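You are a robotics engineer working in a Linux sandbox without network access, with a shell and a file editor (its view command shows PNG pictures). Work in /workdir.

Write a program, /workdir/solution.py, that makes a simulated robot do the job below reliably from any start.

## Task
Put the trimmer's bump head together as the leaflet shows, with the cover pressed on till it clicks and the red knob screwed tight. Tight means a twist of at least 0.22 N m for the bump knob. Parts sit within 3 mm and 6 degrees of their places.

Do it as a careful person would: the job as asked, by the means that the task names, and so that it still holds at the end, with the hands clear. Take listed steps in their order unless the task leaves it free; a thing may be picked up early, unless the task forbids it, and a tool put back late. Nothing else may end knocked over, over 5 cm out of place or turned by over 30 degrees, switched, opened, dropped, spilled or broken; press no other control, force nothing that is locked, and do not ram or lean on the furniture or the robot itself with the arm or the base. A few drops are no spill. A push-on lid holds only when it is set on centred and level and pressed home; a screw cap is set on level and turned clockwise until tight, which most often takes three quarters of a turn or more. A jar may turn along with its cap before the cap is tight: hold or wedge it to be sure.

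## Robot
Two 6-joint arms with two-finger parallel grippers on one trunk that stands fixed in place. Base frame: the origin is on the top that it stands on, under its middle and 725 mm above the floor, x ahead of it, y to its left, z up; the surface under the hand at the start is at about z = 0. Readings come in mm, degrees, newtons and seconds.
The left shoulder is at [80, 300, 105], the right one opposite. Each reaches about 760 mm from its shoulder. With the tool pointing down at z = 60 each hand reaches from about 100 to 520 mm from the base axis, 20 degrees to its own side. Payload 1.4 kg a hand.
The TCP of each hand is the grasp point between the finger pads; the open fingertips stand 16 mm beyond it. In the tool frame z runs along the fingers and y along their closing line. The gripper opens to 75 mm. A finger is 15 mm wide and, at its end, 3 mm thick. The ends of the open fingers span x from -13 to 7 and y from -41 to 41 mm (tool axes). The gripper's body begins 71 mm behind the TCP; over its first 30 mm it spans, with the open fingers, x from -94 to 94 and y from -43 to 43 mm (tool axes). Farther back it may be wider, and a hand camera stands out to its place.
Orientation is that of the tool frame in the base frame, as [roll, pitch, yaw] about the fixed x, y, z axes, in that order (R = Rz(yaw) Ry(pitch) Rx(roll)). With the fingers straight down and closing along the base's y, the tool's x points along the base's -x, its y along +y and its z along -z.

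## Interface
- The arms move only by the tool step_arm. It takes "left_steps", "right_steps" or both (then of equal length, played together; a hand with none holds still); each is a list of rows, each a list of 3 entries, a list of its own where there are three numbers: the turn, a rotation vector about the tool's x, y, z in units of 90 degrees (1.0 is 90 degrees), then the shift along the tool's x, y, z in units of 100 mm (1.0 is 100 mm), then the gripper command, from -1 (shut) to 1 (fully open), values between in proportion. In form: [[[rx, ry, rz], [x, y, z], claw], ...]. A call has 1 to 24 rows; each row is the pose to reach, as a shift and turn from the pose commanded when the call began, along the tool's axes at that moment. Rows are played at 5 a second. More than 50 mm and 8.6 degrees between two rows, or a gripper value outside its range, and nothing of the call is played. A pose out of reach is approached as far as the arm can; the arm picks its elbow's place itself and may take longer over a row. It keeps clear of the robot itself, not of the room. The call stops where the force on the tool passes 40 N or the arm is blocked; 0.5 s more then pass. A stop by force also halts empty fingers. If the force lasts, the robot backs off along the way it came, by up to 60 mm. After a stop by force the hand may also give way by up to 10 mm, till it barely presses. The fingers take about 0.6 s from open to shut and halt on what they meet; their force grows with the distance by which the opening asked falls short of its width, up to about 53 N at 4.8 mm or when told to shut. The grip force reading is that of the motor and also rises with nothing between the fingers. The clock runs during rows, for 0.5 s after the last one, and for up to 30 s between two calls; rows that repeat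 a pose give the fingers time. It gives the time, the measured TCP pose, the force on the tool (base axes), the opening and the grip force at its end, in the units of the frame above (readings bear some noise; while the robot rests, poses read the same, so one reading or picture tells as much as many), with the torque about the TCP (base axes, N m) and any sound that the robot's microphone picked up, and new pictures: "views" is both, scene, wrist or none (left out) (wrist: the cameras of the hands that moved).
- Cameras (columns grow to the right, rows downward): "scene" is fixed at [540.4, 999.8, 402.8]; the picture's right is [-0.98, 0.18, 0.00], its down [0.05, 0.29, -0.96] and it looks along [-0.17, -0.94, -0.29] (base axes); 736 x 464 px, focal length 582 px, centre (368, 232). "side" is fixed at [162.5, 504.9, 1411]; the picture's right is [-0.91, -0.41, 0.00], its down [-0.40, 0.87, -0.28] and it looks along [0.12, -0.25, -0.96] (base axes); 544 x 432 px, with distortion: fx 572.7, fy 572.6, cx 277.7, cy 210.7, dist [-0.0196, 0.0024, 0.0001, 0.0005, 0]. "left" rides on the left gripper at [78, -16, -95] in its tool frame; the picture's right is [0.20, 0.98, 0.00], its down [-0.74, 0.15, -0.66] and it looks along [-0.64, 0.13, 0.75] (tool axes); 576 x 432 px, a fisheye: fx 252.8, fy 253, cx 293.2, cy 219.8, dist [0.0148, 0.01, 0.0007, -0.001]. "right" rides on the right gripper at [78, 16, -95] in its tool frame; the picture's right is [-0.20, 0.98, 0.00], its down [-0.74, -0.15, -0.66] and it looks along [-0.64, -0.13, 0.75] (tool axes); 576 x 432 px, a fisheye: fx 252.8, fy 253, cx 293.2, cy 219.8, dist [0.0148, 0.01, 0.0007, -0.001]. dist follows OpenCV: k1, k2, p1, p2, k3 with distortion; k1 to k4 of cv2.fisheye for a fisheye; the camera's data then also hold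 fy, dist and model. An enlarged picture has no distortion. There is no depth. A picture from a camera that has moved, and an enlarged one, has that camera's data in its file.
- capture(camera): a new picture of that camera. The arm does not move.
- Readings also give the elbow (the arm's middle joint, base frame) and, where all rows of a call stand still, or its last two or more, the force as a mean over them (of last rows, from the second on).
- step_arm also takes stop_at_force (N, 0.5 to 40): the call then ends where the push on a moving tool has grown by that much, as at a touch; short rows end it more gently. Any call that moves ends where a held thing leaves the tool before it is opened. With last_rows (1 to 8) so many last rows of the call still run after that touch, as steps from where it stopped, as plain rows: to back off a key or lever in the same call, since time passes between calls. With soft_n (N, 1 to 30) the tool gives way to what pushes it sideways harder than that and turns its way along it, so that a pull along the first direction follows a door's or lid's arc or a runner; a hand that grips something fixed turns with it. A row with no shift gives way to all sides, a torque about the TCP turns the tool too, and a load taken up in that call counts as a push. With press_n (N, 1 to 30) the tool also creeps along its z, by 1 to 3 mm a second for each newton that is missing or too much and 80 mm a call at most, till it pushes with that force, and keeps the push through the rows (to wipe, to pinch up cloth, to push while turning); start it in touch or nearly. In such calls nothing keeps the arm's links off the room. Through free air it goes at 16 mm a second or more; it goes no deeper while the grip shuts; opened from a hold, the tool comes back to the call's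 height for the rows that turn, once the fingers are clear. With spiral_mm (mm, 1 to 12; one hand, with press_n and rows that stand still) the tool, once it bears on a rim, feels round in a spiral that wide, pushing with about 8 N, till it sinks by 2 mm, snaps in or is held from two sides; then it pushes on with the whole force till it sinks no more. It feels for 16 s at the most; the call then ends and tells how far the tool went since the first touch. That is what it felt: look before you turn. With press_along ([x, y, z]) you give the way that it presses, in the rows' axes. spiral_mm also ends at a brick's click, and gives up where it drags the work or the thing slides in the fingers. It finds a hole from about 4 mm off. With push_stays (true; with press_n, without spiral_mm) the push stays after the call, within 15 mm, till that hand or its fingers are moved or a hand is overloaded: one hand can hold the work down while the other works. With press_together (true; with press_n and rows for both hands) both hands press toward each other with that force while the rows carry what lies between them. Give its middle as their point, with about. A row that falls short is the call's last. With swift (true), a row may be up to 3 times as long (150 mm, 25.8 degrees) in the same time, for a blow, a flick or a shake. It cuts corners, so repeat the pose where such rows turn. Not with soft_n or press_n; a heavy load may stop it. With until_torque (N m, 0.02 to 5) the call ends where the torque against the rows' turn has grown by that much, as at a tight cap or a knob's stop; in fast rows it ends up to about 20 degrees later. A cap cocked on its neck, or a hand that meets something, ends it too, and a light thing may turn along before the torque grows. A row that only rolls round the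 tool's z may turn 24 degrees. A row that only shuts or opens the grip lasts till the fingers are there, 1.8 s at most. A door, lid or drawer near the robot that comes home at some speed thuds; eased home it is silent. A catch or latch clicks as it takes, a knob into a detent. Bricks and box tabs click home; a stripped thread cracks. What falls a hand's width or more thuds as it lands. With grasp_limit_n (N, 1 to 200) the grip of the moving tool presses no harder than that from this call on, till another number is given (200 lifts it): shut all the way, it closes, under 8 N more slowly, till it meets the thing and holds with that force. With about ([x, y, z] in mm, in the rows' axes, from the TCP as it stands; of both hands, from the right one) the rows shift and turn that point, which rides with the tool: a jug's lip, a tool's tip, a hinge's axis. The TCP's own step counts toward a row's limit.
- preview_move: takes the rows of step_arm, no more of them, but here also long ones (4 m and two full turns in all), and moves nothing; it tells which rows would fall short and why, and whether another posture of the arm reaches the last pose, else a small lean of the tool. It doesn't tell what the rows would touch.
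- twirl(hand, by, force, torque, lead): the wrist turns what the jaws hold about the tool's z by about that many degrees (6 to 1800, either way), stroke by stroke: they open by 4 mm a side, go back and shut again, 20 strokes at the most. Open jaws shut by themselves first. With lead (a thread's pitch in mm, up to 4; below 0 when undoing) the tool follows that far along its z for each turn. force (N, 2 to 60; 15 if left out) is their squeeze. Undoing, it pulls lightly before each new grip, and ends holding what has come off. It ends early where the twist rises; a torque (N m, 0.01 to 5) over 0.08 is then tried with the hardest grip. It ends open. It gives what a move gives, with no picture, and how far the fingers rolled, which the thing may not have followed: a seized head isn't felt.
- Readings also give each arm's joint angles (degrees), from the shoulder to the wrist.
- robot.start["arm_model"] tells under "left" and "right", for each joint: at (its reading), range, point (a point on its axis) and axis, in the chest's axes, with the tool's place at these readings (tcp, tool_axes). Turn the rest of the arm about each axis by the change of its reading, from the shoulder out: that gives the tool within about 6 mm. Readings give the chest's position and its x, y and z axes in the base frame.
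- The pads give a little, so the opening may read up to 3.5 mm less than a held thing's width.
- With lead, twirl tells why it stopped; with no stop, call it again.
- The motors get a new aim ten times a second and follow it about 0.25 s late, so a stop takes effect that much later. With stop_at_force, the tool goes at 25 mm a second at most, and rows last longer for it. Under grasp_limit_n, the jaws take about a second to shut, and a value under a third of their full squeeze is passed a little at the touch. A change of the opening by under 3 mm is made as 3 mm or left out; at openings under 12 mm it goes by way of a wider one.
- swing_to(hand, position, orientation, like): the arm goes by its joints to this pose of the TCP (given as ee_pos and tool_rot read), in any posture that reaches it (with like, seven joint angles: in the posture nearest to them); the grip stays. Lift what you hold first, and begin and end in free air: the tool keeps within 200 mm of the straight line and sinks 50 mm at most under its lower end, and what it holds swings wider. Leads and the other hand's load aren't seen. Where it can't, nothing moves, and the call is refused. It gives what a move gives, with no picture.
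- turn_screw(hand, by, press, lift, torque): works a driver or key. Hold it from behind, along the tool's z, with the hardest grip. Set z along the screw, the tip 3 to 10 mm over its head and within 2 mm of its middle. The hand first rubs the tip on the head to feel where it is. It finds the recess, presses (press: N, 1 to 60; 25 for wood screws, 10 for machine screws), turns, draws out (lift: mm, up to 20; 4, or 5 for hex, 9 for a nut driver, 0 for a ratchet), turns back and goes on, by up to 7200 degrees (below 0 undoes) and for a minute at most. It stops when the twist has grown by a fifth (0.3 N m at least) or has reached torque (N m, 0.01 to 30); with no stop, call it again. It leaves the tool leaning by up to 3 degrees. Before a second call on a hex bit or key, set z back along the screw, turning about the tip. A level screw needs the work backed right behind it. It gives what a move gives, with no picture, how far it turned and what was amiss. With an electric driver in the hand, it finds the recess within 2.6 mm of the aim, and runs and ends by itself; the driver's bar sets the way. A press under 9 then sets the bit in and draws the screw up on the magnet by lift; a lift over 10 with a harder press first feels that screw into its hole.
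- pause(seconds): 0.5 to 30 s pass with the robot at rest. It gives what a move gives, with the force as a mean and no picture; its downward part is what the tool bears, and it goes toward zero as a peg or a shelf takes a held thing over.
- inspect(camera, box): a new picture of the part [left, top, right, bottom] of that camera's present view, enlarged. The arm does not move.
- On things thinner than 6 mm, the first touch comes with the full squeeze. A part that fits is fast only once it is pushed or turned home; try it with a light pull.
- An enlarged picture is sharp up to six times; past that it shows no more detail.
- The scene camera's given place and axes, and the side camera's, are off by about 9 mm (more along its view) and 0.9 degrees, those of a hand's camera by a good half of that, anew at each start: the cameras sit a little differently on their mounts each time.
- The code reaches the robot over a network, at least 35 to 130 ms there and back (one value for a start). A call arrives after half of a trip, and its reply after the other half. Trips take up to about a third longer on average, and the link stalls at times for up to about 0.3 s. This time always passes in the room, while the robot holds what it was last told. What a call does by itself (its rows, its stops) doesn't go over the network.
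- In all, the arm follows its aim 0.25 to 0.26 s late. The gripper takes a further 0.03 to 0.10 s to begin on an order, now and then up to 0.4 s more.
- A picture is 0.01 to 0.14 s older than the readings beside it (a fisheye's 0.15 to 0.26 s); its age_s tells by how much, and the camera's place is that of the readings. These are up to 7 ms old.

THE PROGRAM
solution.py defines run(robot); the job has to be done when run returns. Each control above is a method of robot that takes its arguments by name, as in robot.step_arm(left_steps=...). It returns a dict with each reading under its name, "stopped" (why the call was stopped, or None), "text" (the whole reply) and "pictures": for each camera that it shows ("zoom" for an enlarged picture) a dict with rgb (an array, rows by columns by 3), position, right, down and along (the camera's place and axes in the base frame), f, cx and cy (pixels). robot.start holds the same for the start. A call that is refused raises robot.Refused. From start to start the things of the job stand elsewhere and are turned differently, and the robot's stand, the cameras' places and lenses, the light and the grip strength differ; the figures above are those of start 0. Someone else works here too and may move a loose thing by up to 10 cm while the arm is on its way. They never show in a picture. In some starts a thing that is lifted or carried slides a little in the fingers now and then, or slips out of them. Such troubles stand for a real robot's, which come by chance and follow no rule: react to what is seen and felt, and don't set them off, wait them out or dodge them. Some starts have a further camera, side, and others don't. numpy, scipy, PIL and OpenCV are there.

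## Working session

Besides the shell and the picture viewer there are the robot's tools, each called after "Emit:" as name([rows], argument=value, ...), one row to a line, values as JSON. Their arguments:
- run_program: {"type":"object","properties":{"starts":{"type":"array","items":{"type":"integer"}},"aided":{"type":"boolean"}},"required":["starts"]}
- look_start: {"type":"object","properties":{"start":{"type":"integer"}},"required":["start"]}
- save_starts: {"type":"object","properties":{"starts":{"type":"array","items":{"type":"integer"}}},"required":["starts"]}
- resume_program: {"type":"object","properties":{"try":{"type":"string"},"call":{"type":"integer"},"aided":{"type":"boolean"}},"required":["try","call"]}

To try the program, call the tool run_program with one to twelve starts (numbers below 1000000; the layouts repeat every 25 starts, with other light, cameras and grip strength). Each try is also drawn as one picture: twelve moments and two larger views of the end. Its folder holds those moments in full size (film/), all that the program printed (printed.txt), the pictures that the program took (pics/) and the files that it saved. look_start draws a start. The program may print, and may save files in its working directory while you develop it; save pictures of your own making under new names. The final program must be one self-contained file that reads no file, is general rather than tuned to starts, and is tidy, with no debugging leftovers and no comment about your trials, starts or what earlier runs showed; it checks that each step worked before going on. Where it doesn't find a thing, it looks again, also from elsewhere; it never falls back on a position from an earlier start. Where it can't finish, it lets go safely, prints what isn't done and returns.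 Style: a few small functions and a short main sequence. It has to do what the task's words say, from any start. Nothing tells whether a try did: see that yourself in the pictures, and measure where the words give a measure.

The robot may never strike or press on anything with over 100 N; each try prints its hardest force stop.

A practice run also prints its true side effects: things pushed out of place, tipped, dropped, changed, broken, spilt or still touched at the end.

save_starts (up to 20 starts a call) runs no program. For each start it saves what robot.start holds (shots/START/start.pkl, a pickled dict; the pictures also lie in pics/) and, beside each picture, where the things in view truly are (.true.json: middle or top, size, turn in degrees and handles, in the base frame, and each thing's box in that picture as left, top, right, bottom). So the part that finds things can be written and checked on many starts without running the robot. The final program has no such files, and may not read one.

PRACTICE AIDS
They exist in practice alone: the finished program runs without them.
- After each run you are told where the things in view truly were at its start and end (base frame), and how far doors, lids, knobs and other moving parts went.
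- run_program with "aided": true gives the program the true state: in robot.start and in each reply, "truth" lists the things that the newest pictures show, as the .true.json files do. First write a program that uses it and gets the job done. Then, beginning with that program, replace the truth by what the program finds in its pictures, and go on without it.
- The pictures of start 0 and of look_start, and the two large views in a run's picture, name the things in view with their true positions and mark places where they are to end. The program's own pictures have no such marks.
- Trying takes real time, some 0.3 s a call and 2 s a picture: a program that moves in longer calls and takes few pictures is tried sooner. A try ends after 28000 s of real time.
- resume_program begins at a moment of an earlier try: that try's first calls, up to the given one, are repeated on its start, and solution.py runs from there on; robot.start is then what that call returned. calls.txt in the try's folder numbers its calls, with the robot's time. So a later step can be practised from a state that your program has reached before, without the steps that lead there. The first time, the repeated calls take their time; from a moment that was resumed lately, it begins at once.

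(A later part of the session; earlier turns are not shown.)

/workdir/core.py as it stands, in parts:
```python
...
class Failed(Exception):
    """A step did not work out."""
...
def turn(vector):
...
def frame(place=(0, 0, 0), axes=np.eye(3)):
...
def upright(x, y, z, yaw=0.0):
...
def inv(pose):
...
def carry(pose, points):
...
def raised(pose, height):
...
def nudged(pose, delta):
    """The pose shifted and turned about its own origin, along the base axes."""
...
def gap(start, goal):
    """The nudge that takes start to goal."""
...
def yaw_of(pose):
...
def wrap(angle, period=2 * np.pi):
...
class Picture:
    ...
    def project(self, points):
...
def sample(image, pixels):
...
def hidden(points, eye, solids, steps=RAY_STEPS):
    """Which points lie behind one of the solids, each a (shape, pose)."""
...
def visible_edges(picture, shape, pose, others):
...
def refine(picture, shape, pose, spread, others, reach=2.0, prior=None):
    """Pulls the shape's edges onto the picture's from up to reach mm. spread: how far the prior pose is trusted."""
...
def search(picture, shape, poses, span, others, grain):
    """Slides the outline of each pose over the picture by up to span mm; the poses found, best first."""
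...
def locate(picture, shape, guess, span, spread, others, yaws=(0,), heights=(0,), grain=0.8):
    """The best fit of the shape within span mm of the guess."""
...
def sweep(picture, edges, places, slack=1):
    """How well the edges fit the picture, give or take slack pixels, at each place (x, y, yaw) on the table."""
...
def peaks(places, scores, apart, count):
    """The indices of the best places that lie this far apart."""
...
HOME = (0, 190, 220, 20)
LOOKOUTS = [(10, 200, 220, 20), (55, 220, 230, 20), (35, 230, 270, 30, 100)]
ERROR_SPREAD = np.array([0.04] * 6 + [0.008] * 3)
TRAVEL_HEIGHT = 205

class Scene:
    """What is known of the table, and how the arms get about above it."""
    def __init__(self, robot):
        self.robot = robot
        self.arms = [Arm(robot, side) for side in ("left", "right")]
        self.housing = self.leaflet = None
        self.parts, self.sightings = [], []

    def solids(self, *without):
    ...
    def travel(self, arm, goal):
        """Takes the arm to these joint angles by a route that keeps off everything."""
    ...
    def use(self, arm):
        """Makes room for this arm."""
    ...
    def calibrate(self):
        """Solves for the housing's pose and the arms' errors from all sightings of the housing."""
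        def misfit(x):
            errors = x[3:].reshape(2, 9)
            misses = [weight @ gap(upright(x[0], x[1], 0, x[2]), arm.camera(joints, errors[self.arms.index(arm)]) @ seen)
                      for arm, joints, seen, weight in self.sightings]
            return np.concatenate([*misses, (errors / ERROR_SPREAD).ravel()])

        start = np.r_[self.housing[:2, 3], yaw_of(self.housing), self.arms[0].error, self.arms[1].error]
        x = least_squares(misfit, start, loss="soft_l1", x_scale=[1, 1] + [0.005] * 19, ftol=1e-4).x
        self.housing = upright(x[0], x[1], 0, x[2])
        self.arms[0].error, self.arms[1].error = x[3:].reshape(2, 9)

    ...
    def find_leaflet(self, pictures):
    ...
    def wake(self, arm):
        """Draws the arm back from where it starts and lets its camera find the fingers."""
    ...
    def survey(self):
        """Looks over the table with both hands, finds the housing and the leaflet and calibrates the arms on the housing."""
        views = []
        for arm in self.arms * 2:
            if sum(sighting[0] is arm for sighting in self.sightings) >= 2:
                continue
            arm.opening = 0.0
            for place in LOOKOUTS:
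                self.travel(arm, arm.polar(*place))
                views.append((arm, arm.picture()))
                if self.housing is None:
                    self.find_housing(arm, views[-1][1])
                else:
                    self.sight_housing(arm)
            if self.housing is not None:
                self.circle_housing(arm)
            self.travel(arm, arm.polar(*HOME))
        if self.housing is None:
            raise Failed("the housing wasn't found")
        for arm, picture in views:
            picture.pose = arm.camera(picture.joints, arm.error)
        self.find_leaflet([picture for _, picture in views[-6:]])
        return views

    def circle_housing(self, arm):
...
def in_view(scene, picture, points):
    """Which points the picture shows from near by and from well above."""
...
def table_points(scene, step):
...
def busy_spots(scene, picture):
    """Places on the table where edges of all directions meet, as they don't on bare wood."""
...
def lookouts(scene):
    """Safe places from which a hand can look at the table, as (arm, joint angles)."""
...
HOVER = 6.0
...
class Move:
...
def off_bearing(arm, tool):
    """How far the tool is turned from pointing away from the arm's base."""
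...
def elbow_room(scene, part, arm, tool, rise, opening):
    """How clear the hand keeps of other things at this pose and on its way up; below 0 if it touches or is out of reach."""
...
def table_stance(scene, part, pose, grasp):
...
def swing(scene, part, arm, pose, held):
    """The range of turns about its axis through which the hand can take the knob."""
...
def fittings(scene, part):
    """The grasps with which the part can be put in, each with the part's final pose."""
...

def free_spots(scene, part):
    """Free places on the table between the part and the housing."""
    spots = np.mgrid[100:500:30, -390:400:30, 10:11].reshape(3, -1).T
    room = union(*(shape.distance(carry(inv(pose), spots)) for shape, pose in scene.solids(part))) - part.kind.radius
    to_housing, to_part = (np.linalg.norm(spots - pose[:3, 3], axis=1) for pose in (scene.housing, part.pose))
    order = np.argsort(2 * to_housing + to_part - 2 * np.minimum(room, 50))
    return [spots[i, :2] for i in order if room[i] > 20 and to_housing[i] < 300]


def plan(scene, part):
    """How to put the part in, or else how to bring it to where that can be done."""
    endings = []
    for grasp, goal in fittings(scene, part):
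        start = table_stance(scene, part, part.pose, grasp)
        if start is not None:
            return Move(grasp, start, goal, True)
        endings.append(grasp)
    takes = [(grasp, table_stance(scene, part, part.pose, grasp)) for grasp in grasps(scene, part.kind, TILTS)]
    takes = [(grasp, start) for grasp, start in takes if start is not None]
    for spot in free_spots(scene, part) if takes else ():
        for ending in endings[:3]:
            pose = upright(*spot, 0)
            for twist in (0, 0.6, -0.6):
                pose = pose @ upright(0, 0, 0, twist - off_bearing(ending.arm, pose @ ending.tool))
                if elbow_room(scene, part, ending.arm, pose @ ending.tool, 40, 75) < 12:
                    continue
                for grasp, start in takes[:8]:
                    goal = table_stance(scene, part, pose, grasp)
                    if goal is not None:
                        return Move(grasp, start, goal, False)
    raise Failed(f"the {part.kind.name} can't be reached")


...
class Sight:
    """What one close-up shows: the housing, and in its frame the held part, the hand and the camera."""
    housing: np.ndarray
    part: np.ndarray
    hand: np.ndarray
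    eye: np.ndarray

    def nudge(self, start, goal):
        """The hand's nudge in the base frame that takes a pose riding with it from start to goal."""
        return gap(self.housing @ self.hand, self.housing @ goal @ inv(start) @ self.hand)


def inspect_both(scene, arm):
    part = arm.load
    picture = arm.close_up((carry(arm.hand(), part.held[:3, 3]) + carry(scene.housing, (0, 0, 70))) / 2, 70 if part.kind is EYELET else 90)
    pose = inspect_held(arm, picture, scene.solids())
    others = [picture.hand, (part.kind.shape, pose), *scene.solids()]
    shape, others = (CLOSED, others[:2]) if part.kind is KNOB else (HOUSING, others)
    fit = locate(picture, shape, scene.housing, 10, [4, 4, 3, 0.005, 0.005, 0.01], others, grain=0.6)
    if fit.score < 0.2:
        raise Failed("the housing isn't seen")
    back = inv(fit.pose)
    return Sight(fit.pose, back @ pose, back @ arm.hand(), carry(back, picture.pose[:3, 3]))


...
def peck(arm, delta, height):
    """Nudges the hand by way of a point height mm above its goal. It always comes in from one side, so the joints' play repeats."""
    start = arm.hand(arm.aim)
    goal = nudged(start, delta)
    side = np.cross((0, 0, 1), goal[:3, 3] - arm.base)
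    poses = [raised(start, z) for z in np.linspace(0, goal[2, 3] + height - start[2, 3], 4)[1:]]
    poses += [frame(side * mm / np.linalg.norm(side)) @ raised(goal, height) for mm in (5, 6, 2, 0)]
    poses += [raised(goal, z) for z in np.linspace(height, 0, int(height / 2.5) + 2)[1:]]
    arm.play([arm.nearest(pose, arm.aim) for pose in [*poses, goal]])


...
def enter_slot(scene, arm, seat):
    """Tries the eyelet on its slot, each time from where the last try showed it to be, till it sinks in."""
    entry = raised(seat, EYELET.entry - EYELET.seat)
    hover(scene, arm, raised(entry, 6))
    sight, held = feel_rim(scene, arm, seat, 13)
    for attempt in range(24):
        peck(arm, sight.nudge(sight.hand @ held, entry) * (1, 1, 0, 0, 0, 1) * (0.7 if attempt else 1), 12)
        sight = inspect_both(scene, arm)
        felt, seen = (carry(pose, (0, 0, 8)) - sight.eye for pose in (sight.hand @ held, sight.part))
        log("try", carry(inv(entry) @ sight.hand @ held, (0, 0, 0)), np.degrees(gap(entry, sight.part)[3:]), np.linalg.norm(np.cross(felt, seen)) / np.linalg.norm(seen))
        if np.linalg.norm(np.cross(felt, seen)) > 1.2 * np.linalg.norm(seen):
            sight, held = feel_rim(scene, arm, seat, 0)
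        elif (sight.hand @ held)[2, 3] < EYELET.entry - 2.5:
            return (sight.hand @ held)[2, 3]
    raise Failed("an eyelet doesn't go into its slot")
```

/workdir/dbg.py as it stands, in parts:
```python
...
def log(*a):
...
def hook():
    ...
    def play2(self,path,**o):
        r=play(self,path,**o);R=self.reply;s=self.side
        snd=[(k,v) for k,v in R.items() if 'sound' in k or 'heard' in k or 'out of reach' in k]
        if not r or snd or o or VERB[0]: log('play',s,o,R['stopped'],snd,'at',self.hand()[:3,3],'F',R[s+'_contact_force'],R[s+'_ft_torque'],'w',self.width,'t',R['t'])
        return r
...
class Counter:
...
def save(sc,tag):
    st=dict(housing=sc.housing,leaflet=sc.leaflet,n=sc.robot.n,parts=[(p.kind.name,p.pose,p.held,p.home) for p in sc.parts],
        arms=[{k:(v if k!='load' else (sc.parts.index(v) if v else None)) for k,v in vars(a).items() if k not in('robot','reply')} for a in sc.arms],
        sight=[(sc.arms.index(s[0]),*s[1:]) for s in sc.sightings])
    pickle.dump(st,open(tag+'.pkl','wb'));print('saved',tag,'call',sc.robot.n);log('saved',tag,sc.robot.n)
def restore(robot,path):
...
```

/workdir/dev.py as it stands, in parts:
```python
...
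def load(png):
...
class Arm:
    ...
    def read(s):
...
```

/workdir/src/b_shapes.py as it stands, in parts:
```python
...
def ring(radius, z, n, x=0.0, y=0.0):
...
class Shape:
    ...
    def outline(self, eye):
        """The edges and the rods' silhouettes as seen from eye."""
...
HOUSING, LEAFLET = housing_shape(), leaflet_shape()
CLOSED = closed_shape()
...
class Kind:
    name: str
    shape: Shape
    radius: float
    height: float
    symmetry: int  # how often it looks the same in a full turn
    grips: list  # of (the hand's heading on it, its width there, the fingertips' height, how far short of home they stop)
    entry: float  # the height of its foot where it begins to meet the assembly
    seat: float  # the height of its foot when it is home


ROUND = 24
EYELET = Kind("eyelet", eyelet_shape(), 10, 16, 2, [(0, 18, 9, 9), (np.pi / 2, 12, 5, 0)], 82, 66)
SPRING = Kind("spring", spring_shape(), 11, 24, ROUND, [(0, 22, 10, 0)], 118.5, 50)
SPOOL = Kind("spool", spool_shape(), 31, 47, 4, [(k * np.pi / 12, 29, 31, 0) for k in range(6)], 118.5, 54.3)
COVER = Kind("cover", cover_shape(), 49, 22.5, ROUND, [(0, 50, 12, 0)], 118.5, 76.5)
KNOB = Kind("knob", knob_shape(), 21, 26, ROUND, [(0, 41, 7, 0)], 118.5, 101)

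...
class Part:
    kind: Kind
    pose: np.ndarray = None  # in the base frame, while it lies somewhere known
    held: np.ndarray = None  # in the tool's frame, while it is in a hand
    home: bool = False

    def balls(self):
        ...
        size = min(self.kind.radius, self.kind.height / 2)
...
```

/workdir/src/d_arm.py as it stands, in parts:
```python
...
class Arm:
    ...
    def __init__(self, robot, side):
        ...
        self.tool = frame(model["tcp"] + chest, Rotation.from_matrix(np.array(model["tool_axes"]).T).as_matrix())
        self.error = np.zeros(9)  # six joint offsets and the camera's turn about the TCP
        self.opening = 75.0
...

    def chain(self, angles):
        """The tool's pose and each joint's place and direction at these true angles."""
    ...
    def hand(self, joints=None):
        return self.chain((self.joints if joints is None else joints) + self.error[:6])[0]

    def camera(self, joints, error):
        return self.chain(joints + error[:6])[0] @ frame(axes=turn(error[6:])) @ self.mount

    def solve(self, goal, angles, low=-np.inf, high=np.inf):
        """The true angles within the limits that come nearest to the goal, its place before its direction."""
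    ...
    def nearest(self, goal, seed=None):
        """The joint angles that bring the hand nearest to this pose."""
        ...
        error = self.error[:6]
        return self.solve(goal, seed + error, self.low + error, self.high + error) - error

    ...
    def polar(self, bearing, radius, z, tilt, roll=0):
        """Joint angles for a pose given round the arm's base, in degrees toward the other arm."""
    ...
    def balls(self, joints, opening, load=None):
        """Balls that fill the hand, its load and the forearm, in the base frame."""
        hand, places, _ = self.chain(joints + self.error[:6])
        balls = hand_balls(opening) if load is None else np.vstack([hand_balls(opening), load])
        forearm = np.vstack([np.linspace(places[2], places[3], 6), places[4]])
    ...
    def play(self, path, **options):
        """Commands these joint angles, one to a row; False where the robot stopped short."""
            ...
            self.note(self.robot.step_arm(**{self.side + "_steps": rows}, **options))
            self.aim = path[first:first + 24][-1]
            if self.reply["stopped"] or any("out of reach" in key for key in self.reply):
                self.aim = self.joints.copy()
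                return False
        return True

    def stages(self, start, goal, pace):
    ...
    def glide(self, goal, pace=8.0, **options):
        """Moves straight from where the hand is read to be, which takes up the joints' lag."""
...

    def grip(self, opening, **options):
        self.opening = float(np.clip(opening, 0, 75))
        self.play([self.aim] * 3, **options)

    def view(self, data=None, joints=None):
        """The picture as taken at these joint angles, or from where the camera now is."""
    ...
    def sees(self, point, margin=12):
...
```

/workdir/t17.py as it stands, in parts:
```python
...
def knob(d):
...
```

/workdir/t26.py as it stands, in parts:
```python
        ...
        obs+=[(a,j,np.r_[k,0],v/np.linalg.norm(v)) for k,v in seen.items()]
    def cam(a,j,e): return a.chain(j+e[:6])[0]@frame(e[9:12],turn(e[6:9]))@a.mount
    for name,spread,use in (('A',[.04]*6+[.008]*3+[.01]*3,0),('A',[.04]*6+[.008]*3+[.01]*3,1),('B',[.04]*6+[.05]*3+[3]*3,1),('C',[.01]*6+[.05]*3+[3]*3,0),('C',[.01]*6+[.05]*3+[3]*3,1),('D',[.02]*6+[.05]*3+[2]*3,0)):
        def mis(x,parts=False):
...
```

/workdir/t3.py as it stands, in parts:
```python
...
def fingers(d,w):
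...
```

```bash
cd /workdir && python3 - <<'E'
s=open('t26.py').read()
s=s.replace("def cam(a,j,e): return a.chain(j+e[:6])[0]@frame(e[9:12],turn(e[6:9]))@a.mount","def cam(a,j,e): return frame(e[9:12])@a.chain(j+e[:6])[0]@frame(axes=turn(e[6:9]))@a.mount")
i=s.index("    for name,spread,use in");j=s.index("\n",i)
s=s[:i]+"    for name,spread,use in (('E',[.04]*6+[.008]*3+[20]*3,1),('E',[.015]*3+[.05]*3+[.008]*3+[20]*3,1),('E',[.015]*3+[.05]*3+[.008]*3+[.01]*3,0),):"+s[j:]
open('t27.py','w').write(s)
E
python3 t27.py
```

```text
5 E 1 H [410.4 126.4] housing rms 0.77 parts rms 1.4 [ -0.8  -0.1   0.7  -5.3  -1.6  -1.1   0.1  -0.1   0.5 -21.5  -0.6   6.1] [-0.3  0.1 -0.6  1.   0.  -1.5 -0.1  0.1 -0.1 -0.7  0.7 -2.5]
5 E 1 H [410.3 126.5] housing rms 0.77 parts rms 1.5 [ -0.7  -0.    0.4  -5.2  -1.6  -1.1   0.1  -0.1   0.4 -21.6  -0.3   5.3] [-0.2  0.  -0.3  0.8  0.  -1.4 -0.1  0.1 -0.  -0.5  1.  -1.8]
5 E 0 H [426.2 113.7] housing rms 0.72 parts rms 21.1 [ 1.4  0.2 -1.  -4.2 -1.5 -1.2  0.   0.1  0.1 -0.  -0.   0. ] [-2.3  0.1 -0.1  0.3  0.  -1.5 -0.1  0.1 -0.2  0.   0.  -0. ]
7 E 1 H [201.3 230.6] housing rms 0.74 parts rms 2.4 [ 0.8 -0.  -0.6  1.   1.1  6.   0.1  0.1  0.1  4.   3.9 -3.9] [-0.3  0.9  0.3  1.6  2.7  2.7  0.1 -0.5  0.   0.9  0.5  0.8]
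7 E 1 H [201.4 230.5] housing rms 0.73 parts rms 2.4 [ 0.6 -0.1 -0.2  0.7  1.   5.9  0.1  0.1  0.1  3.8  3.7 -2.5] [-0.1  0.7  0.1  1.9  2.8  2.9  0.1 -0.5  0.   2.4  1.  -0.6]
7 E 0 H [199.9 227.7] housing rms 0.71 parts rms 5.2 [-0.1 -0.   0.3  0.1  0.8  5.2  0.1  0.1  0.1 -0.   0.  -0. ] [-0.2  0.3  0.7  1.7  3.1  2.8 -0.2 -0.2 -0.   0.  -0.  -0. ]
14 E 1 H [348.9 182.2] housing rms 0.96 parts rms 2.2 [-0.7 -0.1 -0.2  0.6 -1.1  2.1 -0.2  0.3  0.2 -0.5  3.7 -1.5] [ 0.4  0.8  1.5  3.6  2.2  0.4 -0.2 -0.2 -0.1 13.2  4.5  2.4]
14 E 1 H [349.2 182.3] housing rms 0.97 parts rms 2.2 [-0.6 -0.1 -0.1  0.6 -1.1  2.2 -0.2  0.3  0.2 -0.2  4.2 -1.3] [ 0.4  0.7  0.4  4.8  2.1  0.4 -0.1 -0.2 -0.1 13.9  5.7 -3. ]
14 E 0 H [346.8 169.5] housing rms 0.92 parts rms 14.3 [ 1.   0.   0.1  0.2 -1.2  2.1 -0.3  0.3  0.1 -0.   0.  -0. ] [-0.8  0.6  1.2  4.1  2.5  0.8 -0.4 -0.1 -0.   0.  -0.  -0. ]
16 E 1 H [333.6 -49.8] housing rms 0.87 parts rms 2.1 [-0.2  0.1  0.2 -0.1  1.4 -1.  -0.   0.2 -0.  -1.4 -4.2  1.3] [ 0.2  0.3  0.3  2.9 -0.7 -0.6  0.1 -0.1  0.  13.5  0.4 -1.9]
16 E 1 H [333.7 -49.8] housing rms 0.86 parts rms 2.1 [-0.1  0.1  0.1  0.   1.4 -1.  -0.   0.2 -0.  -1.1 -4.1  0.9] [ 0.2  0.3  0.1  3.  -0.7 -0.6  0.1 -0.1  0.  13.5  0.6 -2.4]
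16 E 0 H [328.2 -51.4] housing rms 0.87 parts rms 6.0 [ 1.   0.2 -0.1  0.2  1.4 -0.9 -0.   0.2 -0.  -0.  -0.   0. ] [-0.8  1.   0.1  2.1 -0.5 -0.5 -0.   0.1 -0.1  0.   0.  -0. ]
21 E 1 H [374.6  95.6] housing rms 0.74 parts rms 3.4 [ -1.8   0.4  -2.6  -2.8  -3.4   3.4   0.    0.2   0.2 -25.9   6.6  -8. ] [-0.4  0.7 -0.4  2.  -0.1  4.1  0.3 -0.2  0.3  3.8  1.4 -1.2]
21 E 1 H [374.1  95. ] housing rms 0.83 parts rms 3.2 [ -1.5   0.1  -0.9  -4.3  -3.3   3.6   0.    0.2   0.2 -25.4   7.7  -2.3] [-0.2  0.5 -0.1  1.7  0.   4.4  0.3 -0.2  0.4  4.1  0.6 -0.3]
21 E 0 H [391.5  76.9] housing rms 0.77 parts rms 25.4 [ 0.3 -0.1 -0.1 -4.7 -3.4  3.3 -0.   0.3  0.3 -0.   0.  -0. ] [-4.   0.4  0.1  1.5 -0.3  3.2  0.2 -0.3 -0.   0.  -0.  -0. ]
22 E 1 H [369.4 101.1] housing rms 1.23 parts rms 1.8 [-0.8  0.3 -0.1  1.2 -1.   4.5  0.2 -0.1  0.1  1.6  3.7 -0.1] [ 0.6 -0.1  0.2  2.8  2.1 -0.9  0.2 -0.5  0.  10.9  3.9 -1.9]
22 E 1 H [369.5 101.1] housing rms 1.23 parts rms 1.8 [-0.7  0.2 -0.   1.1 -1.   4.5  0.2 -0.1  0.1  2.3  4.4  0.2] [ 0.4 -0.   0.1  2.9  2.  -1.   0.2 -0.5  0.   9.9  4.8 -2.4]
22 E 0 H [364.9  93.6] housing rms 1.21 parts rms 9.0 [-0.1  0.2 -0.1  1.2 -1.   4.5  0.2 -0.1  0.1  0.   0.  -0. ] [-0.1 -0.1  0.7  2.2  2.3 -0.8 -0.  -0.4 -0.1 -0.  -0.  -0. ]
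```

```bash
cd /workdir && python3 - <<'E'
s=open('t26.py').read()
s=s.replace("def cam(a,j,e): return a.chain(j+e[:6])[0]@frame(e[9:12],turn(e[6:9]))@a.mount","def cam(a,j,e): return frame(e[9:12]+a.tool[:3,3]-a.chain(a.zero+e[:6])[0][:3,3])@a.chain(j+e[:6])[0]@frame(axes=turn(e[6:9]))@a.mount")
i=s.index("    for name,spread,use in");j=s.index("\n",i)
s=s[:i]+"    for name,spread,use in (('F',[.012]*3+[.05]*3+[.008]*3+[5]*3,1),('F',[.012]*3+[.05]*3+[.008]*3+[3]*3,0),('F',[.012]*3+[.05]*3+[.008]*3+[.01]*3,0),):"+s[j:]
open('t27.py','w').write(s)
E
python3 t27.py
```

```text
5 F 1 H [410.4 126.6] housing rms 0.78 parts rms 1.5 [-0.7  0.   0.3 -5.1 -1.6 -1.1  0.1 -0.1  0.4 -1.4  0.5  0.4] [-0.2 -0.  -0.3  0.8  0.1 -1.4 -0.1  0.1 -0.  -2.  -1.1 -0. ]
5 F 0 H [411.6 127.3] housing rms 0.71 parts rms 3.9 [-0.5  0.1 -0.1 -5.  -1.5 -1.1  0.1  0.1  0.1  0.4  0.7 -0.1] [-0.2  0.  -0.2  0.6  0.  -1.4 -0.1  0.1 -0.1 -0.4 -0.7 -0. ]
5 F 0 H [411.2 126.9] housing rms 0.73 parts rms 3.8 [-0.5  0.1 -0.1 -5.  -1.4 -1.   0.1  0.1  0.1  0.   0.   0. ] [ 0.  -0.2 -0.3  0.8  0.1 -1.3 -0.1  0.1 -0.1 -0.  -0.   0. ]
7 F 1 H [201.4 230.6] housing rms 0.74 parts rms 2.4 [ 0.5 -0.1 -0.1  0.7  1.   5.9  0.1  0.1  0.1  1.5 -0.6 -0.6] [ 0.3  0.5 -0.   2.3  2.9  3.1  0.  -0.5  0.  -4.1 -2.8 -2.4]
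7 F 0 H [201.1 230.9] housing rms 0.67 parts rms 4.3 [ 0.   0.  -0.1  0.4  1.   5.8  0.1  0.1  0.1  0.9  1.8 -1.1] [ 0.7  0.4  0.1  2.1  3.1  3.1 -0.1 -0.2 -0.1 -0.9 -1.8 -2.5]
7 F 0 H [200.3 228.7] housing rms 0.85 parts rms 4.7 [-0.2 -0.2  0.1  0.4  1.1  5.9  0.1  0.2  0.1  0.   0.  -0. ] [ 1.1 -0.1  0.2  2.5  3.2  3.2 -0.2 -0.2 -0.  -0.  -0.  -0. ]
14 F 1 H [349.5 182.1] housing rms 0.97 parts rms 2.1 [-0.6 -0.1 -0.1  0.6 -1.1  2.2 -0.2  0.3  0.2 -1.8  2.5  0.2] [ 0.5  0.7  0.2  5.1  2.1  0.4 -0.1 -0.2 -0.1 -5.9  2.2 -2.9]
14 F 0 H [352.7 179.2] housing rms 0.92 parts rms 6.0 [-0.4  0.1 -0.2  0.3 -1.2  2.2 -0.3  0.3  0.   1.8 -0.5 -0.3] [ 0.8  0.5  0.3  5.1  2.4  0.8 -0.3 -0.1 -0.  -1.8  0.5 -2.8]
14 F 0 H [352.8 178.9] housing rms 1.09 parts rms 6.5 [-1.3 -0.  -0.1  0.3 -1.2  2.3 -0.3  0.4  0.   0.  -0.  -0. ] [ 0.6  0.1  0.3  5.6  2.2 -0.2 -0.3 -0.1 -0.1 -0.   0.  -0. ]
16 F 1 H [333.8 -50. ] housing rms 0.86 parts rms 2.1 [-0.1  0.1  0.1  0.1  1.4 -1.  -0.   0.2 -0.  -1.4  1.1  0. ] [ 0.1  0.3  0.1  3.  -0.7 -0.6  0.1 -0.1  0.   0.5  2.7 -1.3]
16 F 0 H [335.5 -50.9] housing rms 0.77 parts rms 4.1 [-0.2  0.1  0.1  0.1  1.4 -0.9 -0.   0.2 -0.  -0.3  0.2  0. ] [-0.4  0.2  0.   3.  -0.7 -1.2  0.1  0.  -0.1  0.3 -0.2 -1.4]
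16 F 0 H [336.2 -51.4] housing rms 0.79 parts rms 4.5 [-0.3  0.2  0.1  0.   1.4 -1.   0.   0.2 -0.1  0.  -0.  -0. ] [-0.7 -0.1  0.2  3.2 -0.8 -1.5  0.1  0.  -0.1 -0.   0.  -0. ]
21 F 1 H [374.3  94.5] housing rms 0.87 parts rms 3.1 [-1.4  0.  -0.5 -4.5 -3.3  3.7  0.1  0.2  0.2 -3.6  3.6 -1.6] [-0.2  0.5 -0.   1.7  0.   4.4  0.3 -0.2  0.4 -2.3  2.2 -1.2]
21 F 0 H [377.8  92.3] housing rms 0.70 parts rms 6.9 [-1.3 -0.1 -0.7 -4.5 -3.2  3.8  0.1  0.4  0.2  0.3  1.2 -1.6] [-0.6  0.4 -0.1  1.7  0.   4.1  0.1 -0.2  0.1 -0.3 -1.2 -1.2]
21 F 0 H [377.9  92.2] housing rms 0.81 parts rms 7.0 [-1.4 -0.5 -0.3 -4.4 -3.2  3.9  0.1  0.4  0.4  0.   0.  -0. ] [-0.5  0.2 -0.1  2.   0.   4.1  0.1 -0.2  0.1 -0.  -0.  -0. ]
22 F 1 H [369.8 101.1] housing rms 1.23 parts rms 1.8 [-0.7  0.2 -0.   1.1 -1.   4.6  0.2 -0.1  0.1 -1.6  1.8  0.3] [ 0.4 -0.   0.   3.   2.  -1.   0.2 -0.5  0.  -2.3  0.5  0.6]
22 F 0 H [371.8 100.3] housing rms 1.20 parts rms 4.5 [-0.4  0.2 -0.1  1.1 -1.   4.6  0.2 -0.   0.1  1.4  0.8  0.4] [ 0.4 -0.   0.1  2.7  2.3 -0.7 -0.  -0.3 -0.1 -1.4 -0.8  0.2]
22 F 0 H [370.7  99.6] housing rms 1.19 parts rms 4.4 [-0.4  0.2 -0.2  1.1 -1.   4.7  0.2 -0.   0.1  0.   0.   0. ] [ 0.9 -0.   0.1  2.8  2.4 -0.4 -0.1 -0.3 -0.1 -0.  -0.   0. ]
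```

```bash
cd /workdir && python3 - <<'E'
def sub(p,*pairs):
    s=open(p).read()
    for a,b in pairs:
        assert s.count(a)==1,(p,a,s.count(a))
        s=s.replace(a,b)
    open(p,'w').write(s)
sub('src/d_arm.py',
('self.error = np.zeros(9)  # six joint offsets and the camera\'s turn about the TCP','self.error = np.zeros(12)  # six joint offsets, the camera\'s turn about the TCP, and a shift of the whole'),
('''        return self.chain((self.joints if joints is None else joints) + self.error[:6])[0]
''','''        return frame(self.error[9:]) @ self.chain((self.joints if joints is None else joints) + self.error[:6])[0]
'''),
('''        return self.chain(joints + error[:6])[0] @ frame(axes=turn(error[6:])) @ self.mount
''','''        return frame(error[9:]) @ self.chain(joints + error[:6])[0] @ frame(axes=turn(error[6:9])) @ self.mount

    def unlikeliness(self, error):
        """The errors in units of their usual size. They turn the hand by degrees, but hardly shift it."""
        shift = error[9:] + self.chain(self.zero + error[:6])[0][:3, 3] - self.tool[:3, 3]
        return np.r_[error[:3] / 0.012, error[3:6] / 0.05, error[6:9] / 0.008, shift / 3]
'''),
("return self.solve(goal, seed + error,","return self.solve(frame(-self.error[9:]) @ goal, seed + error,"),
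('''        hand, places, _ = self.chain(joints + self.error[:6])
''','''        hand, places = self.hand(joints), self.chain(joints)[1]
'''),
('''            self.aim = path[first:first + 24][-1]
            if self.reply["stopped"] or any("out of reach" in key for key in self.reply):
                self.aim = self.joints.copy()
                return False
        return True
''','''            halted = self.reply["stopped"] or any("out of reach" in key for key in self.reply)
            self.aim = self.joints.copy() if halted else path[first:first + 24][-1]
            if self.load and self.width < self.load.width - 5:
                raise Failed(f"the {self.load.kind.name} has slipped out")
            if halted:
                return False
        return True
'''),
('''    def grip(self, opening, **options):
        self.opening = float(np.clip(opening, 0, 75))
        self.play([self.aim] * 3, **options)
''','''    def lag(self):
        """The nudge from where the hand is to where it is told to be. In a touch, the push grows with it."""
        return gap(self.hand(), self.hand(self.aim))

    def relax(self):
        self.shift(gap(self.hand(self.aim), self.hand()))

    def grip(self, opening):
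        self.opening = float(np.clip(opening, 0, 75))
        self.play([self.aim] * 3)
'''),
)
sub('src/e_scene.py',
("ERROR_SPREAD = np.array([0.04] * 6 + [0.008] * 3)\n",""),
("errors = x[3:].reshape(2, 9)","errors = x[3:].reshape(2, 12)"),
("return np.concatenate([*misses, (errors / ERROR_SPREAD).ravel()])","return np.concatenate([*misses, *(arm.unlikeliness(error) for arm, error in zip(self.arms, errors))])"),
("x_scale=[1, 1] + [0.005] * 19","x_scale=[1, 1, 0.005] + ([0.005] * 9 + [1] * 3) * 2"),
("= x[3:].reshape(2, 9)","= x[3:].reshape(2, 12)"),
("        self.parts, self.sightings = [], []\n","        self.parts = [Part(kind) for kind in (EYELET, EYELET, SPRING, SPOOL, COVER, KNOB)]\n        self.sightings = []\n"),
("        self.find_leaflet([picture for _, picture in views[-6:]])\n        return views\n","        self.find_leaflet([picture for _, picture in views[-6:]])\n"),
)
sub('src/b_shapes.py',
("    seat: float  # the height of its foot when it is home\n","    seat: float  # the height of its foot when it is set in\n    sinks: float = 0.0  # how much deeper it is then pressed or screwed\n    sketch: np.ndarray = None  # a few edges that show from afar\n"),
("118.5, 54.3)","118.5, 54.3, 0,\n             np.vstack([ring(31.85, 22, 24), ring(14.86, 47, 12)]))"),
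("118.5, 76.5)","118.5, 78, 1.5, np.vstack([ring(49.3, 6, 32), ring(16.1, 22, 12)]))"),
("118.5, 101)","118.5, 108, 7, ring(21.4, 11, 24))"),
("    home: bool = False\n","    width: float = 0.0  # the opening at which it is held\n    home: bool = False\n"),
)
sub('src/g_plan.py',
('''def plan(scene, part):
    """How to put the part in, or else how to bring it to where that can be done."""
    endings = []
    for grasp, goal in fittings(scene, part):
        start = table_stance(scene, part, part.pose, grasp)
        if start is not None:
            return Move(grasp, start, goal, True)
        endings.append(grasp)
''','''def plan(scene, part, passes):
    """How to put the part in, passing over so many ways; or else how to bring it to where that can be done."""
    endings, moves = [], []
    for grasp, goal in fittings(scene, part):
        endings.append(grasp)
        start = table_stance(scene, part, part.pose, grasp)
        moves += [] if start is None else [Move(grasp, start, goal, True)]
        if len(moves) > passes:
            break
    if moves:
        return moves[passes % len(moves)]
'''),
('''def free_spots(scene, part):
    """Free places on the table between the part and the housing."""''','''def free_spots(scene, part, near):
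    """Free places on the table, first those between the housing and the pose near."""'''),
("to_housing, to_part = (np.linalg.norm(spots - pose[:3, 3], axis=1) for pose in (scene.housing, part.pose))","to_housing, to_near = (np.linalg.norm(spots - pose[:3, 3], axis=1) for pose in (scene.housing, near))"),
("2 * to_housing + to_part","2 * to_housing + to_near"),
("free_spots(scene, part) if takes","free_spots(scene, part, part.pose) if takes"),
)
E
cat >> src/f_find.py <<'E'


def all_yaws(kind):
    period = 2 * np.pi / kind.symmetry
    return np.linspace(-period / 2, period / 2, round(period / 0.2618), endpoint=False) if kind.symmetry != ROUND else (0,)


def recognise(scene, picture, part, spot):
    """Takes the part to stand near this spot if the close-up clearly shows it there."""
    kind, eye, others = part.kind, picture.pose[:3, 3], [picture.hand, *scene.solids()]
    fit = locate(picture, kind.shape, upright(*spot[:2], 0), 18, [10, 10, 4, 0.01, 0.01, 0.15], others, all_yaws(kind), grain=0.7)
    itself = [(kind.shape, fit.pose)]
    whole = ~hidden(carry(fit.pose, kind.shape.outline(carry(inv(fit.pose), eye))[:, :3]), eye, itself)
    share = len(visible_edges(picture, kind.shape, fit.pose, itself + others)) / whole.sum()
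    red, green, _ = np.median(sample(picture.rgb, picture.project(carry(fit.pose, ring(8, 23, 12)[None, :, :3])))[0], axis=0)
    if fit.score * min(1.15 * share, 1) > (0.24 if kind is SPRING else 0.3) and (red > 1.6 * green or kind is not KNOB):
        part.pose = upright(*fit.pose[:2, 3], 0, yaw_of(fit.pose))


def look_for_parts(scene, arm):
    """Picks out likely spots in the hand camera's view and takes a close-up of each."""
    def missing():
        return [part for part in scene.parts if part.pose is None]

    picture = arm.picture()
    for part in sorted((part for part in missing() if part.kind.sketch is not None), key=lambda part: -part.kind.radius):
        points = table_points(scene, 3)
        points = points[in_view(scene, picture, points)]
        scores = sweep(picture, part.kind.sketch, points * (1, 1, 0))
        for i in peaks(points, scores, 30, 3):
            if part.pose is None and scores[i] > 0.25:
                recognise(scene, arm.close_up(points[i], part.kind.radius + 30), part, points[i])
    for spot in busy_spots(scene, picture):
        small = {part.kind: part for part in missing()[::-1] if part.kind.sketch is None}
        if small and in_view(scene, picture, spot[None])[0]:
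            close_up = arm.close_up(spot, 50)
            for part in small.values():
                recognise(scene, close_up, part, spot)


def find_parts(scene, near):
    """Looks for the parts whose place isn't known, each time from where most of the unsearched table shows."""
    points, options = table_points(scene, 25), lookouts(scene)
    worth = np.exp(-np.linalg.norm(points - near[:3, 3], axis=1) / 150)
    shown = np.array([in_view(scene, arm.view(joints=joints), points) for arm, joints in options])
    for _ in range(16):
        if all(part.pose is not None for part in scene.parts):
            return
        best = (shown @ worth).argmax()
        arm, joints = options[best]
        worth[shown[best]] *= 0.25
        shown[best] = False
        scene.use(arm)
        arm.opening = 0.0
        scene.travel(arm, joints)
        look_for_parts(scene, arm)
E
cat > src/h_hand.py <<'E'
# ------------------------------------------------------------------ taking and setting down

def inspect_part(scene, arm, part, span, yaws=(0,)):
    """Finds a part that stands within span mm of its last known place."""
    kind = part.kind
    picture = arm.close_up(carry(part.pose, kind.shape.middle), kind.radius + span + 8)
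    fit = locate(picture, kind.shape, part.pose, span, [10, 10, 2.5, 0.008, 0.008, 0.1], [picture.hand, *scene.solids(part)],
                 yaws, (-3, 0, 3), 0.5)
    if fit.score < 0.22:
        raise Failed(f"the {kind.name} isn't where it was")
    part.pose = upright(*fit.pose[:3, 3], yaw_of(fit.pose))


def inspect_held(arm, picture, others=()):
    """Finds how the part lies in the fingers."""
    part, hand = arm.load, arm.hand()
    fit = locate(picture, part.kind.shape, hand @ part.held, 7, [3, 3, 3, 0.02, 0.02, 0.03], [picture.hand, *others], grain=0.5)
    if fit.score < 0.18:
        raise Failed(f"the {part.kind.name} has slid in the fingers")
    part.held = inv(hand) @ fit.pose
    return fit.pose


def approach(scene, part, passes):
    """Plans a move and brings the open hand over the part; plans anew if a close look finds the part elsewhere."""
    for _ in range(4):
        move = plan(scene, part, passes)
        arm, part.pose = move.grasp.arm, move.start
        scene.use(arm)
        arm.opening = move.grasp.wide
        scene.travel(arm, arm.nearest(raised(part.pose @ move.grasp.tool, move.grasp.rise + 35)))
        inspect_part(scene, arm, part, 25, all_yaws(part.kind))
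        if elbow_room(scene, part, arm, part.pose @ move.grasp.tool, move.grasp.rise + 6, move.grasp.wide) > 0:
            return move
    raise Failed(f"the hand finds no room at the {part.kind.name}")


def pick(scene, part, grasp):
    arm = grasp.arm
    for span, height in ((8, grasp.rise + 6), (5, 0)):
        arm.glide(raised(part.pose @ grasp.tool, height))
        inspect_part(scene, arm, part, span)
    arm.glide(part.pose @ grasp.tool)
    arm.grip(0)
    if abs(arm.width - grasp.width + 1.5) > 4:
        raise Failed(f"the fingers missed the {part.kind.name}")
    arm.load, part.held, part.width, part.pose = part, inv(grasp.tool), arm.width, None
    arm.shift((0, 0, 25))
    inspect_held(arm, arm.close_up(carry(arm.hand() @ part.held, part.kind.shape.middle), part.kind.radius + 16))


def let_go(arm, rise):
    arm.relax()
    part, arm.load = arm.load, None
    part.pose = arm.hand() @ part.held
    arm.grip(arm.width + 6)
    arm.shift((0, 0, rise))


def set_down(scene, arm, pose):
    """Stands the held part on the table."""
    part = arm.load
    scene.travel(arm, arm.nearest(raised(pose, 25) @ inv(part.held)))
    arm.glide(raised(pose, 6) @ inv(part.held))
    free = arm.lag()[2]
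    for _ in range(6):
        if arm.lag()[2] > free - 3:
            arm.shift((0, 0, -5), 3)
    let_go(arm, part.kind.height + 10)
    part.pose = upright(*part.pose[:2, 3], 0, yaw_of(part.pose))
E
cat > src/i_fit.py <<'E'
# ------------------------------------------------------------------ putting parts in

@dataclass
class Sight:
    """What one close-up shows: the housing, and in its frame the held part, the hand and the camera."""
    housing: np.ndarray
    part: np.ndarray
    hand: np.ndarray
    eye: np.ndarray

    def nudge(self, start, goal):
        """The hand's nudge in the base frame that takes a pose riding with it from start to goal."""
        return gap(self.housing @ self.hand, self.housing @ goal @ inv(start) @ self.hand)


def inspect_housing(scene, picture, part, pose):
    """The housing's pose in a close-up that also shows this part at this pose."""
    others = [picture.hand, (part.kind.shape, pose), *scene.solids(part)]
    shape, others = (CLOSED, others[:2]) if part.kind is KNOB else (HOUSING, others)
    fit = locate(picture, shape, scene.housing, 10, [4, 4, 3, 0.005, 0.005, 0.01], others, grain=0.6)
    if fit.score < 0.15:
        raise Failed("the housing isn't seen")
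    return fit.pose


def inspect_both(scene, arm):
    part = arm.load
    middle = (carry(arm.hand(), part.held[:3, 3]) + carry(scene.housing, (0, 0, 70))) / 2
    picture = arm.close_up(middle, 70 if part.kind is EYELET else 90)
    pose = inspect_held(arm, picture, scene.solids())
    housing = inspect_housing(scene, picture, part, pose)
    return Sight(housing, inv(housing) @ pose, inv(housing) @ arm.hand(), carry(inv(housing), picture.pose[:3, 3]))


def aligned(kind, seat, pose):
    """The pose straight above the seat and level with this pose."""
    return upright(*seat[:2, 3], pose[2, 3], yaw_of(pose if kind.symmetry == ROUND else seat))


def hover(scene, arm, seat):
    """Carries the held part to just above its entry and trims its place by what the camera sees."""
    kind = arm.load.kind
    above = kind.entry + HOVER
    scene.travel(arm, arm.nearest(scene.housing @ raised(seat, above + 8 - seat[2, 3]) @ inv(arm.load.held)))
    for _ in range(2):
        sight = inspect_both(scene, arm)
        arm.shift(sight.nudge(sight.part, raised(aligned(kind, seat, sight.part), above - sight.part[2, 3])))


def peck(arm, delta, height):
    """Nudges the hand by way of a point height mm above its goal. It always comes in from one side, so the joints' play repeats."""
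    start = arm.hand(arm.aim)
    goal = nudged(start, delta)
    side = np.cross((0, 0, 1), goal[:3, 3] - arm.base)
    poses = [raised(start, z) for z in np.linspace(0, goal[2, 3] + height - start[2, 3], 4)[1:]]
    poses += [frame(side * mm / np.linalg.norm(side)) @ raised(goal, height) for mm in (5, 6, 2, 0)]
    poses += [raised(goal, z) for z in np.linspace(height, 0, int(height / 2.5) + 2)[1:]]
    arm.play([arm.nearest(pose, arm.aim) for pose in [*poses, goal]])


def dither(count):
    """The next offset of a slowly widening search."""
    return np.sqrt(count) * np.array([0.35 * np.cos(2.4 * count), 0.35 * np.sin(2.4 * count), 0, 0, 0, 0.01 * np.sin(1.7 * count)])


def feel_rim(scene, arm, seat, lower):
    """Stands the eyelet on the rim outside its slot. That tells its distance from the camera, and so how it lies in the fingers."""
    peck(arm, np.r_[scene.housing[:3, :3] @ seat[:3, 3] * (0.1, 0.1, 0) - (0, 0, lower), 0, 0, 0], 14)
    sight, shape = inspect_both(scene, arm), EYELET.shape
    picture = arm.close_up(carry(sight.housing @ sight.part, shape.middle), 26)
    ray = carry(sight.part, shape.middle) - sight.eye
    guess = sight.housing @ frame(ray * (EYELET.entry - sight.part[2, 3]) / ray[2]) @ sight.part
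    fit = refine(picture, shape, guess, [2, 2, 0.02, 0.01, 0.01, 0.02], [picture.hand, (HOUSING, sight.housing)], 1)
    log("rim", sight.part[:3, 3], (inv(sight.housing) @ fit.pose)[:3, 3], "%.2f" % fit.score, "lag", arm.lag()[:3])
    return sight, inv(arm.hand()) @ fit.pose


def enter_slot(scene, arm, seat, short):
    """Tries the eyelet on its slot, each time from where the last try showed it to be, till it sinks in."""
    entry = raised(seat, EYELET.entry - EYELET.seat)
    sight, held = feel_rim(scene, arm, seat, HOVER + 7)
    for attempt in range(24):
        target = nudged(entry, 0.6 * dither(max(attempt - 4, 0)))
        peck(arm, sight.nudge(sight.hand @ held, target) * (1, 1, 0, 0, 0, 1) * (0.7 if attempt else 1), 12)
        sight = inspect_both(scene, arm)
        felt, seen = (carry(pose, (0, 0, 8)) - sight.eye for pose in (sight.hand @ held, sight.part))
        log("try", attempt, carry(inv(entry) @ sight.hand @ held, (0, 0, 0)), np.degrees(gap(entry, sight.part)[3:]), "%.1f" % (np.linalg.norm(np.cross(felt, seen)) / np.linalg.norm(seen)), "lag", arm.lag()[:3])
        height = (sight.hand @ held)[2, 3]
        if np.linalg.norm(np.cross(felt, seen)) > 1.2 * np.linalg.norm(seen):
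            sight, held = feel_rim(scene, arm, seat, 0)
        elif height < EYELET.entry - 2.5:
            arm.shift((0, 0, min(EYELET.seat + short - height, 0)), 3)
            return
    raise Failed("an eyelet doesn't go into its slot")


def slide_on(scene, arm, seat):
    """Lowers the held part down the shaft to its seat. Where it catches, it is lifted a little and tried again."""
    kind, catches, free = arm.load.kind, 0, arm.lag()[2]
    while catches < 16:
        sight = inspect_both(scene, arm)
        above, borne = sight.part[2, 3] - seat[2, 3], arm.lag()[2] < free - 3.5
        trim = sight.nudge(sight.part, aligned(kind, seat, sight.part))
        log("slide", sight.part[:3, 3], np.degrees(trim[3:]), "lag", arm.lag()[:3], borne)
        if above < (2.5 if borne else -3):
            return
        if borne:
            arm.relax()
            peck(arm, trim + dither(catches) - (0, 0, 8, 0, 0, 0), 14)
            catches += 1
        else:
            arm.shift(0.5 * trim - (0, 0, np.clip(above + 5, 3, 13), 0, 0, 0), 3)
            catches += 0.25
    raise Failed(f"the {kind.name} doesn't go down to its seat")


def press_home(arm):
    """Pushes the cover down harder and harder till it is heard to snap in."""
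    for _ in range(10):
        moved = arm.shift((0, 0, -6), 2.5)
        log("press", arm.lag()[:3], arm.reply[arm.side + "_contact_force"], arm.reply.get("heard"))
        if any(word in str(arm.reply.get("heard")) for word in ("snap", "click")):
            return
        if not moved:
            break
    raise Failed("the cover doesn't click")


class Screwing:
    """Turns the held knob about its own axis in strokes, taking a new grip for each."""

    def __init__(self, scene, arm):
        self.arm, self.knob = arm, arm.load
        pose = arm.hand() @ self.knob.held
        self.low, self.high = swing(scene, self.knob, arm, pose, self.knob.held)
        self.centre, self.grip = pose[:3, 3], arm.hand()
        self.angle = self.turned = 0.0  # of the hand, anticlockwise; of the knob, clockwise

    def roll(self, angle, press, pace=0.1, **options):
        def tool(at):
            depth = min(self.turned * PITCH / (2 * np.pi), KNOB.sinks) + press
            return upright(*self.centre - (0, 0, depth), at) @ frame(-self.centre) @ self.grip

        path = [self.arm.aim]
        for at in np.linspace(self.angle, angle, int(abs(angle - self.angle) / pace) + 2)[1:]:
            path.append(self.arm.nearest(tool(at), path[-1]))
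        done = self.arm.play(path[1:] + path[-1:], **options)
        reached = angle if done else angle + wrap(gap(tool(angle), self.arm.hand())[5])
        self.turned += (self.angle - reached) * (self.arm.load is not None)
        self.angle = reached
        return done

    def regrip(self, angle):
        self.roll(self.angle, 0)
        self.arm.load = None
        self.arm.grip(self.knob.width + 16)
        self.roll(angle, 0, 0.13)
        self.arm.load = self.knob
        self.arm.grip(0)

    def is_tight(self):
        """Winds the wrist up in small steps to see whether the knob bears the twist."""
        for _ in range(8):
            self.roll(self.angle - 0.05, 0)
            log("wind", self.arm.reply[self.arm.side + "_ft_torque"], np.degrees(self.arm.lag()[5]))
            if self.arm.reply[self.arm.side + "_ft_torque"][2] > TIGHT:
                return True
        return False

    def tighten(self):
        while self.turned < 1.7 * KNOB.sinks / PITCH * 2 * np.pi:
            done = self.roll(self.low, 5 if self.turned < 6 else 2, until_torque=0.3)
            log("stroke", "%.0f" % np.degrees(self.turned), done, self.arm.lag()[:3], self.arm.reply[self.arm.side + "_ft_torque"], self.arm.width)
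            if not done:
                if self.angle < self.low + 0.45:
                    self.regrip(0)
                if self.is_tight():
                    return True
            if self.angle < self.low + 0.2:
                self.regrip(self.high)
        return False

    def undo(self):
        while self.turned > -2:
            self.regrip(self.low)
            self.roll(self.high, 0)


def screw_tight(scene, arm):
    screwing = Screwing(scene, arm)
    log("swing", np.degrees([screwing.low, screwing.high]))
    if not screwing.tighten() or inspect_both(scene, arm).part[2, 3] > KNOB.seat - KNOB.sinks + 2.5:
        screwing.undo()
        raise Failed("the knob doesn't screw down tight")


def check_seat(scene, arm, part, seat):
    """Looks whether the part that was let go sits where it belongs."""
    kind, seat = part.kind, raised(seat, -part.kind.sinks)
    picture = arm.close_up(carry(scene.housing, (0, 0, 75)), 85)
    housing = inspect_housing(scene, picture, part, scene.housing @ seat)
    others = [picture.hand, (HOUSING, housing), *scene.solids(part)[2:]]
    fit = locate(picture, kind.shape, housing @ seat, 6, [3, 3, 3, 0.03, 0.03, 0.03], others, heights=(0, 4, 8, 12, 16, 20), grain=0.5)
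    miss = gap(seat, inv(housing) @ fit.pose)
    log("seated", kind.name, "%.2f" % fit.score, miss[:3], np.degrees(miss[3:]))
    if fit.score < 0.18 or np.linalg.norm(miss[:3]) > 2.8 or np.linalg.norm(miss[3:5]) > 0.09:
        raise Failed(f"the {kind.name} doesn't sit in its place")
    part.pose, part.home = scene.housing @ seat, True


def put_in(scene, part, move):
    arm, kind, seat = move.grasp.arm, part.kind, inv(scene.housing) @ move.goal
    hover(scene, arm, seat)
    if kind is EYELET:
        enter_slot(scene, arm, seat, move.grasp.short)
    else:
        slide_on(scene, arm, seat)
    if kind is COVER:
        press_home(arm)
    if kind is KNOB:
        screw_tight(scene, arm)
    let_go(arm, max(kind.entry - kind.seat + 5, 30))
    check_seat(scene, arm, part, seat)
E
sed -i 's/^# ------------------------------------------------------------------ putting parts in$/&\n\nPITCH = 1.25\nTIGHT = 0.48  # N m as read: the twist asked for, and the wrist'"'"'s friction with room to spare\n/' src/i_fit.py
cat > src/j_main.py <<'E'
# ------------------------------------------------------------------ the job

def clear_hands(scene):
    """Stands anything still held on the table and lifts the open hands away from the work."""
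    for arm in scene.arms:
        part = arm.load
        if part and arm.width > part.width - 5:
            arm.relax()
            arm.shift((0, 0, max(140 - (arm.hand() @ part.held)[2, 3], 0)))
            set_down(scene, arm, next(resting_places(scene, arm)))
        arm.load = None
        if arm.hand()[2, 3] < 140:
            arm.grip(arm.width + 6)
            arm.glide(raised(arm.hand(), 150 - arm.hand()[2, 3]))


def resting_places(scene, arm):
    part = arm.load
    for spot in free_spots(scene, part, arm.hand()):
        pose = upright(*spot, 0)
        pose = pose @ upright(0, 0, 0, -off_bearing(arm, pose @ inv(part.held)))
        if elbow_room(scene, part, arm, pose @ inv(part.held), 40, 75) > 8:
            yield pose
    raise Failed("there is no room to put the part down")


def install(scene, part):
    """Puts one part in, by way of a handier spot if need be. After a mishap it finds the part again and starts over."""
    mishaps, last_seen = 0, scene.housing
    for _ in range(8):
        try:
            if part.pose is None:
                clear_hands(scene)
                find_parts(scene, last_seen)
            if part.pose is None:
                break
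            last_seen = part.pose
            move = approach(scene, part, mishaps)
            log("move", part.kind.name, move.grasp.arm.side, move.grasp.width, np.degrees(np.arccos(min(1, -move.grasp.tool[2, 2]))).round(), move.final, move.goal[:3, 3])
            pick(scene, part, move.grasp)
            if move.final:
                return put_in(scene, part, move)
            set_down(scene, move.grasp.arm, move.goal)
        except Failed as mishap:
            print(f"Trying again: {mishap}.")
            mishaps += 1
            part.pose = None
    raise Failed(f"the {part.kind.name} couldn't be put in")


def run(robot):
    scene = Scene(robot)
    try:
        for arm in scene.arms:
            scene.wake(arm)
        scene.survey()
        for part in scene.parts:
            install(scene, part)
        print("The bump head is assembled.")
    except (Failed, robot.Refused) as trouble:
        print(f"Stopped: {trouble}. Not done:", ", ".join(part.kind.name for part in scene.parts if not part.home))
    try:
        clear_hands(scene)
        for arm in scene.arms:
            scene.travel(arm, arm.polar(*HOME))
    except (Failed, robot.Refused) as trouble:
        print(f"The hands couldn't be drawn back: {trouble}.")
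E
python3 - <<'E'
s=open('/workdir/dbg.py').read()
s=s.replace("parts=[(p.kind.name,p.pose,p.held,p.home) for p in sc.parts]","parts=[(p.kind.name,p.pose,p.held,p.width,p.home) for p in sc.parts]")
s=s.replace("pickle.dump(st,open(tag+'.pkl','wb'));print('saved',tag,'call',sc.robot.n);log('saved',tag,sc.robot.n)","pickle.dump(st,open(tag+'_%d.pkl'%sc.robot.n,'wb'));log('saved',tag,sc.robot.n,'real %.0f'%(time.time()-T0))")
s+='''
def hook_steps():
    def wrapf(name,tagf):
        f=getattr(core,name)
        def g(sc,*a,**k):
            save(sc,tagf(sc,*a));return f(sc,*a,**k)
        setattr(core,name,g)
    wrapf('install',lambda sc,p:'install%d'%sc.parts.index(p))
    wrapf('clear_hands',lambda sc:'clear')
    wrapf('hover',lambda sc,*a:'hover')
    init=Failed.__init__
    def i2(self,*a): init(self,*a);log('FAILED',*a)
    Failed.__init__=i2
def main(robot):
    hook();hook_steps();core.run(Counter(robot));print('real %.0f'%(time.time()-T0))
'''
open('/workdir/dbg.py','w').write(s)
E
python3 build.py; cat > solution.py <<'E'
import sys; sys.path.insert(0,'/workdir')
import dbg
def run(robot):
    dbg.main(robot)
E
python3 -c "import core" && python3 -m pyflakes core.py 2>/dev/null | head
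```

```text
(no output)
```

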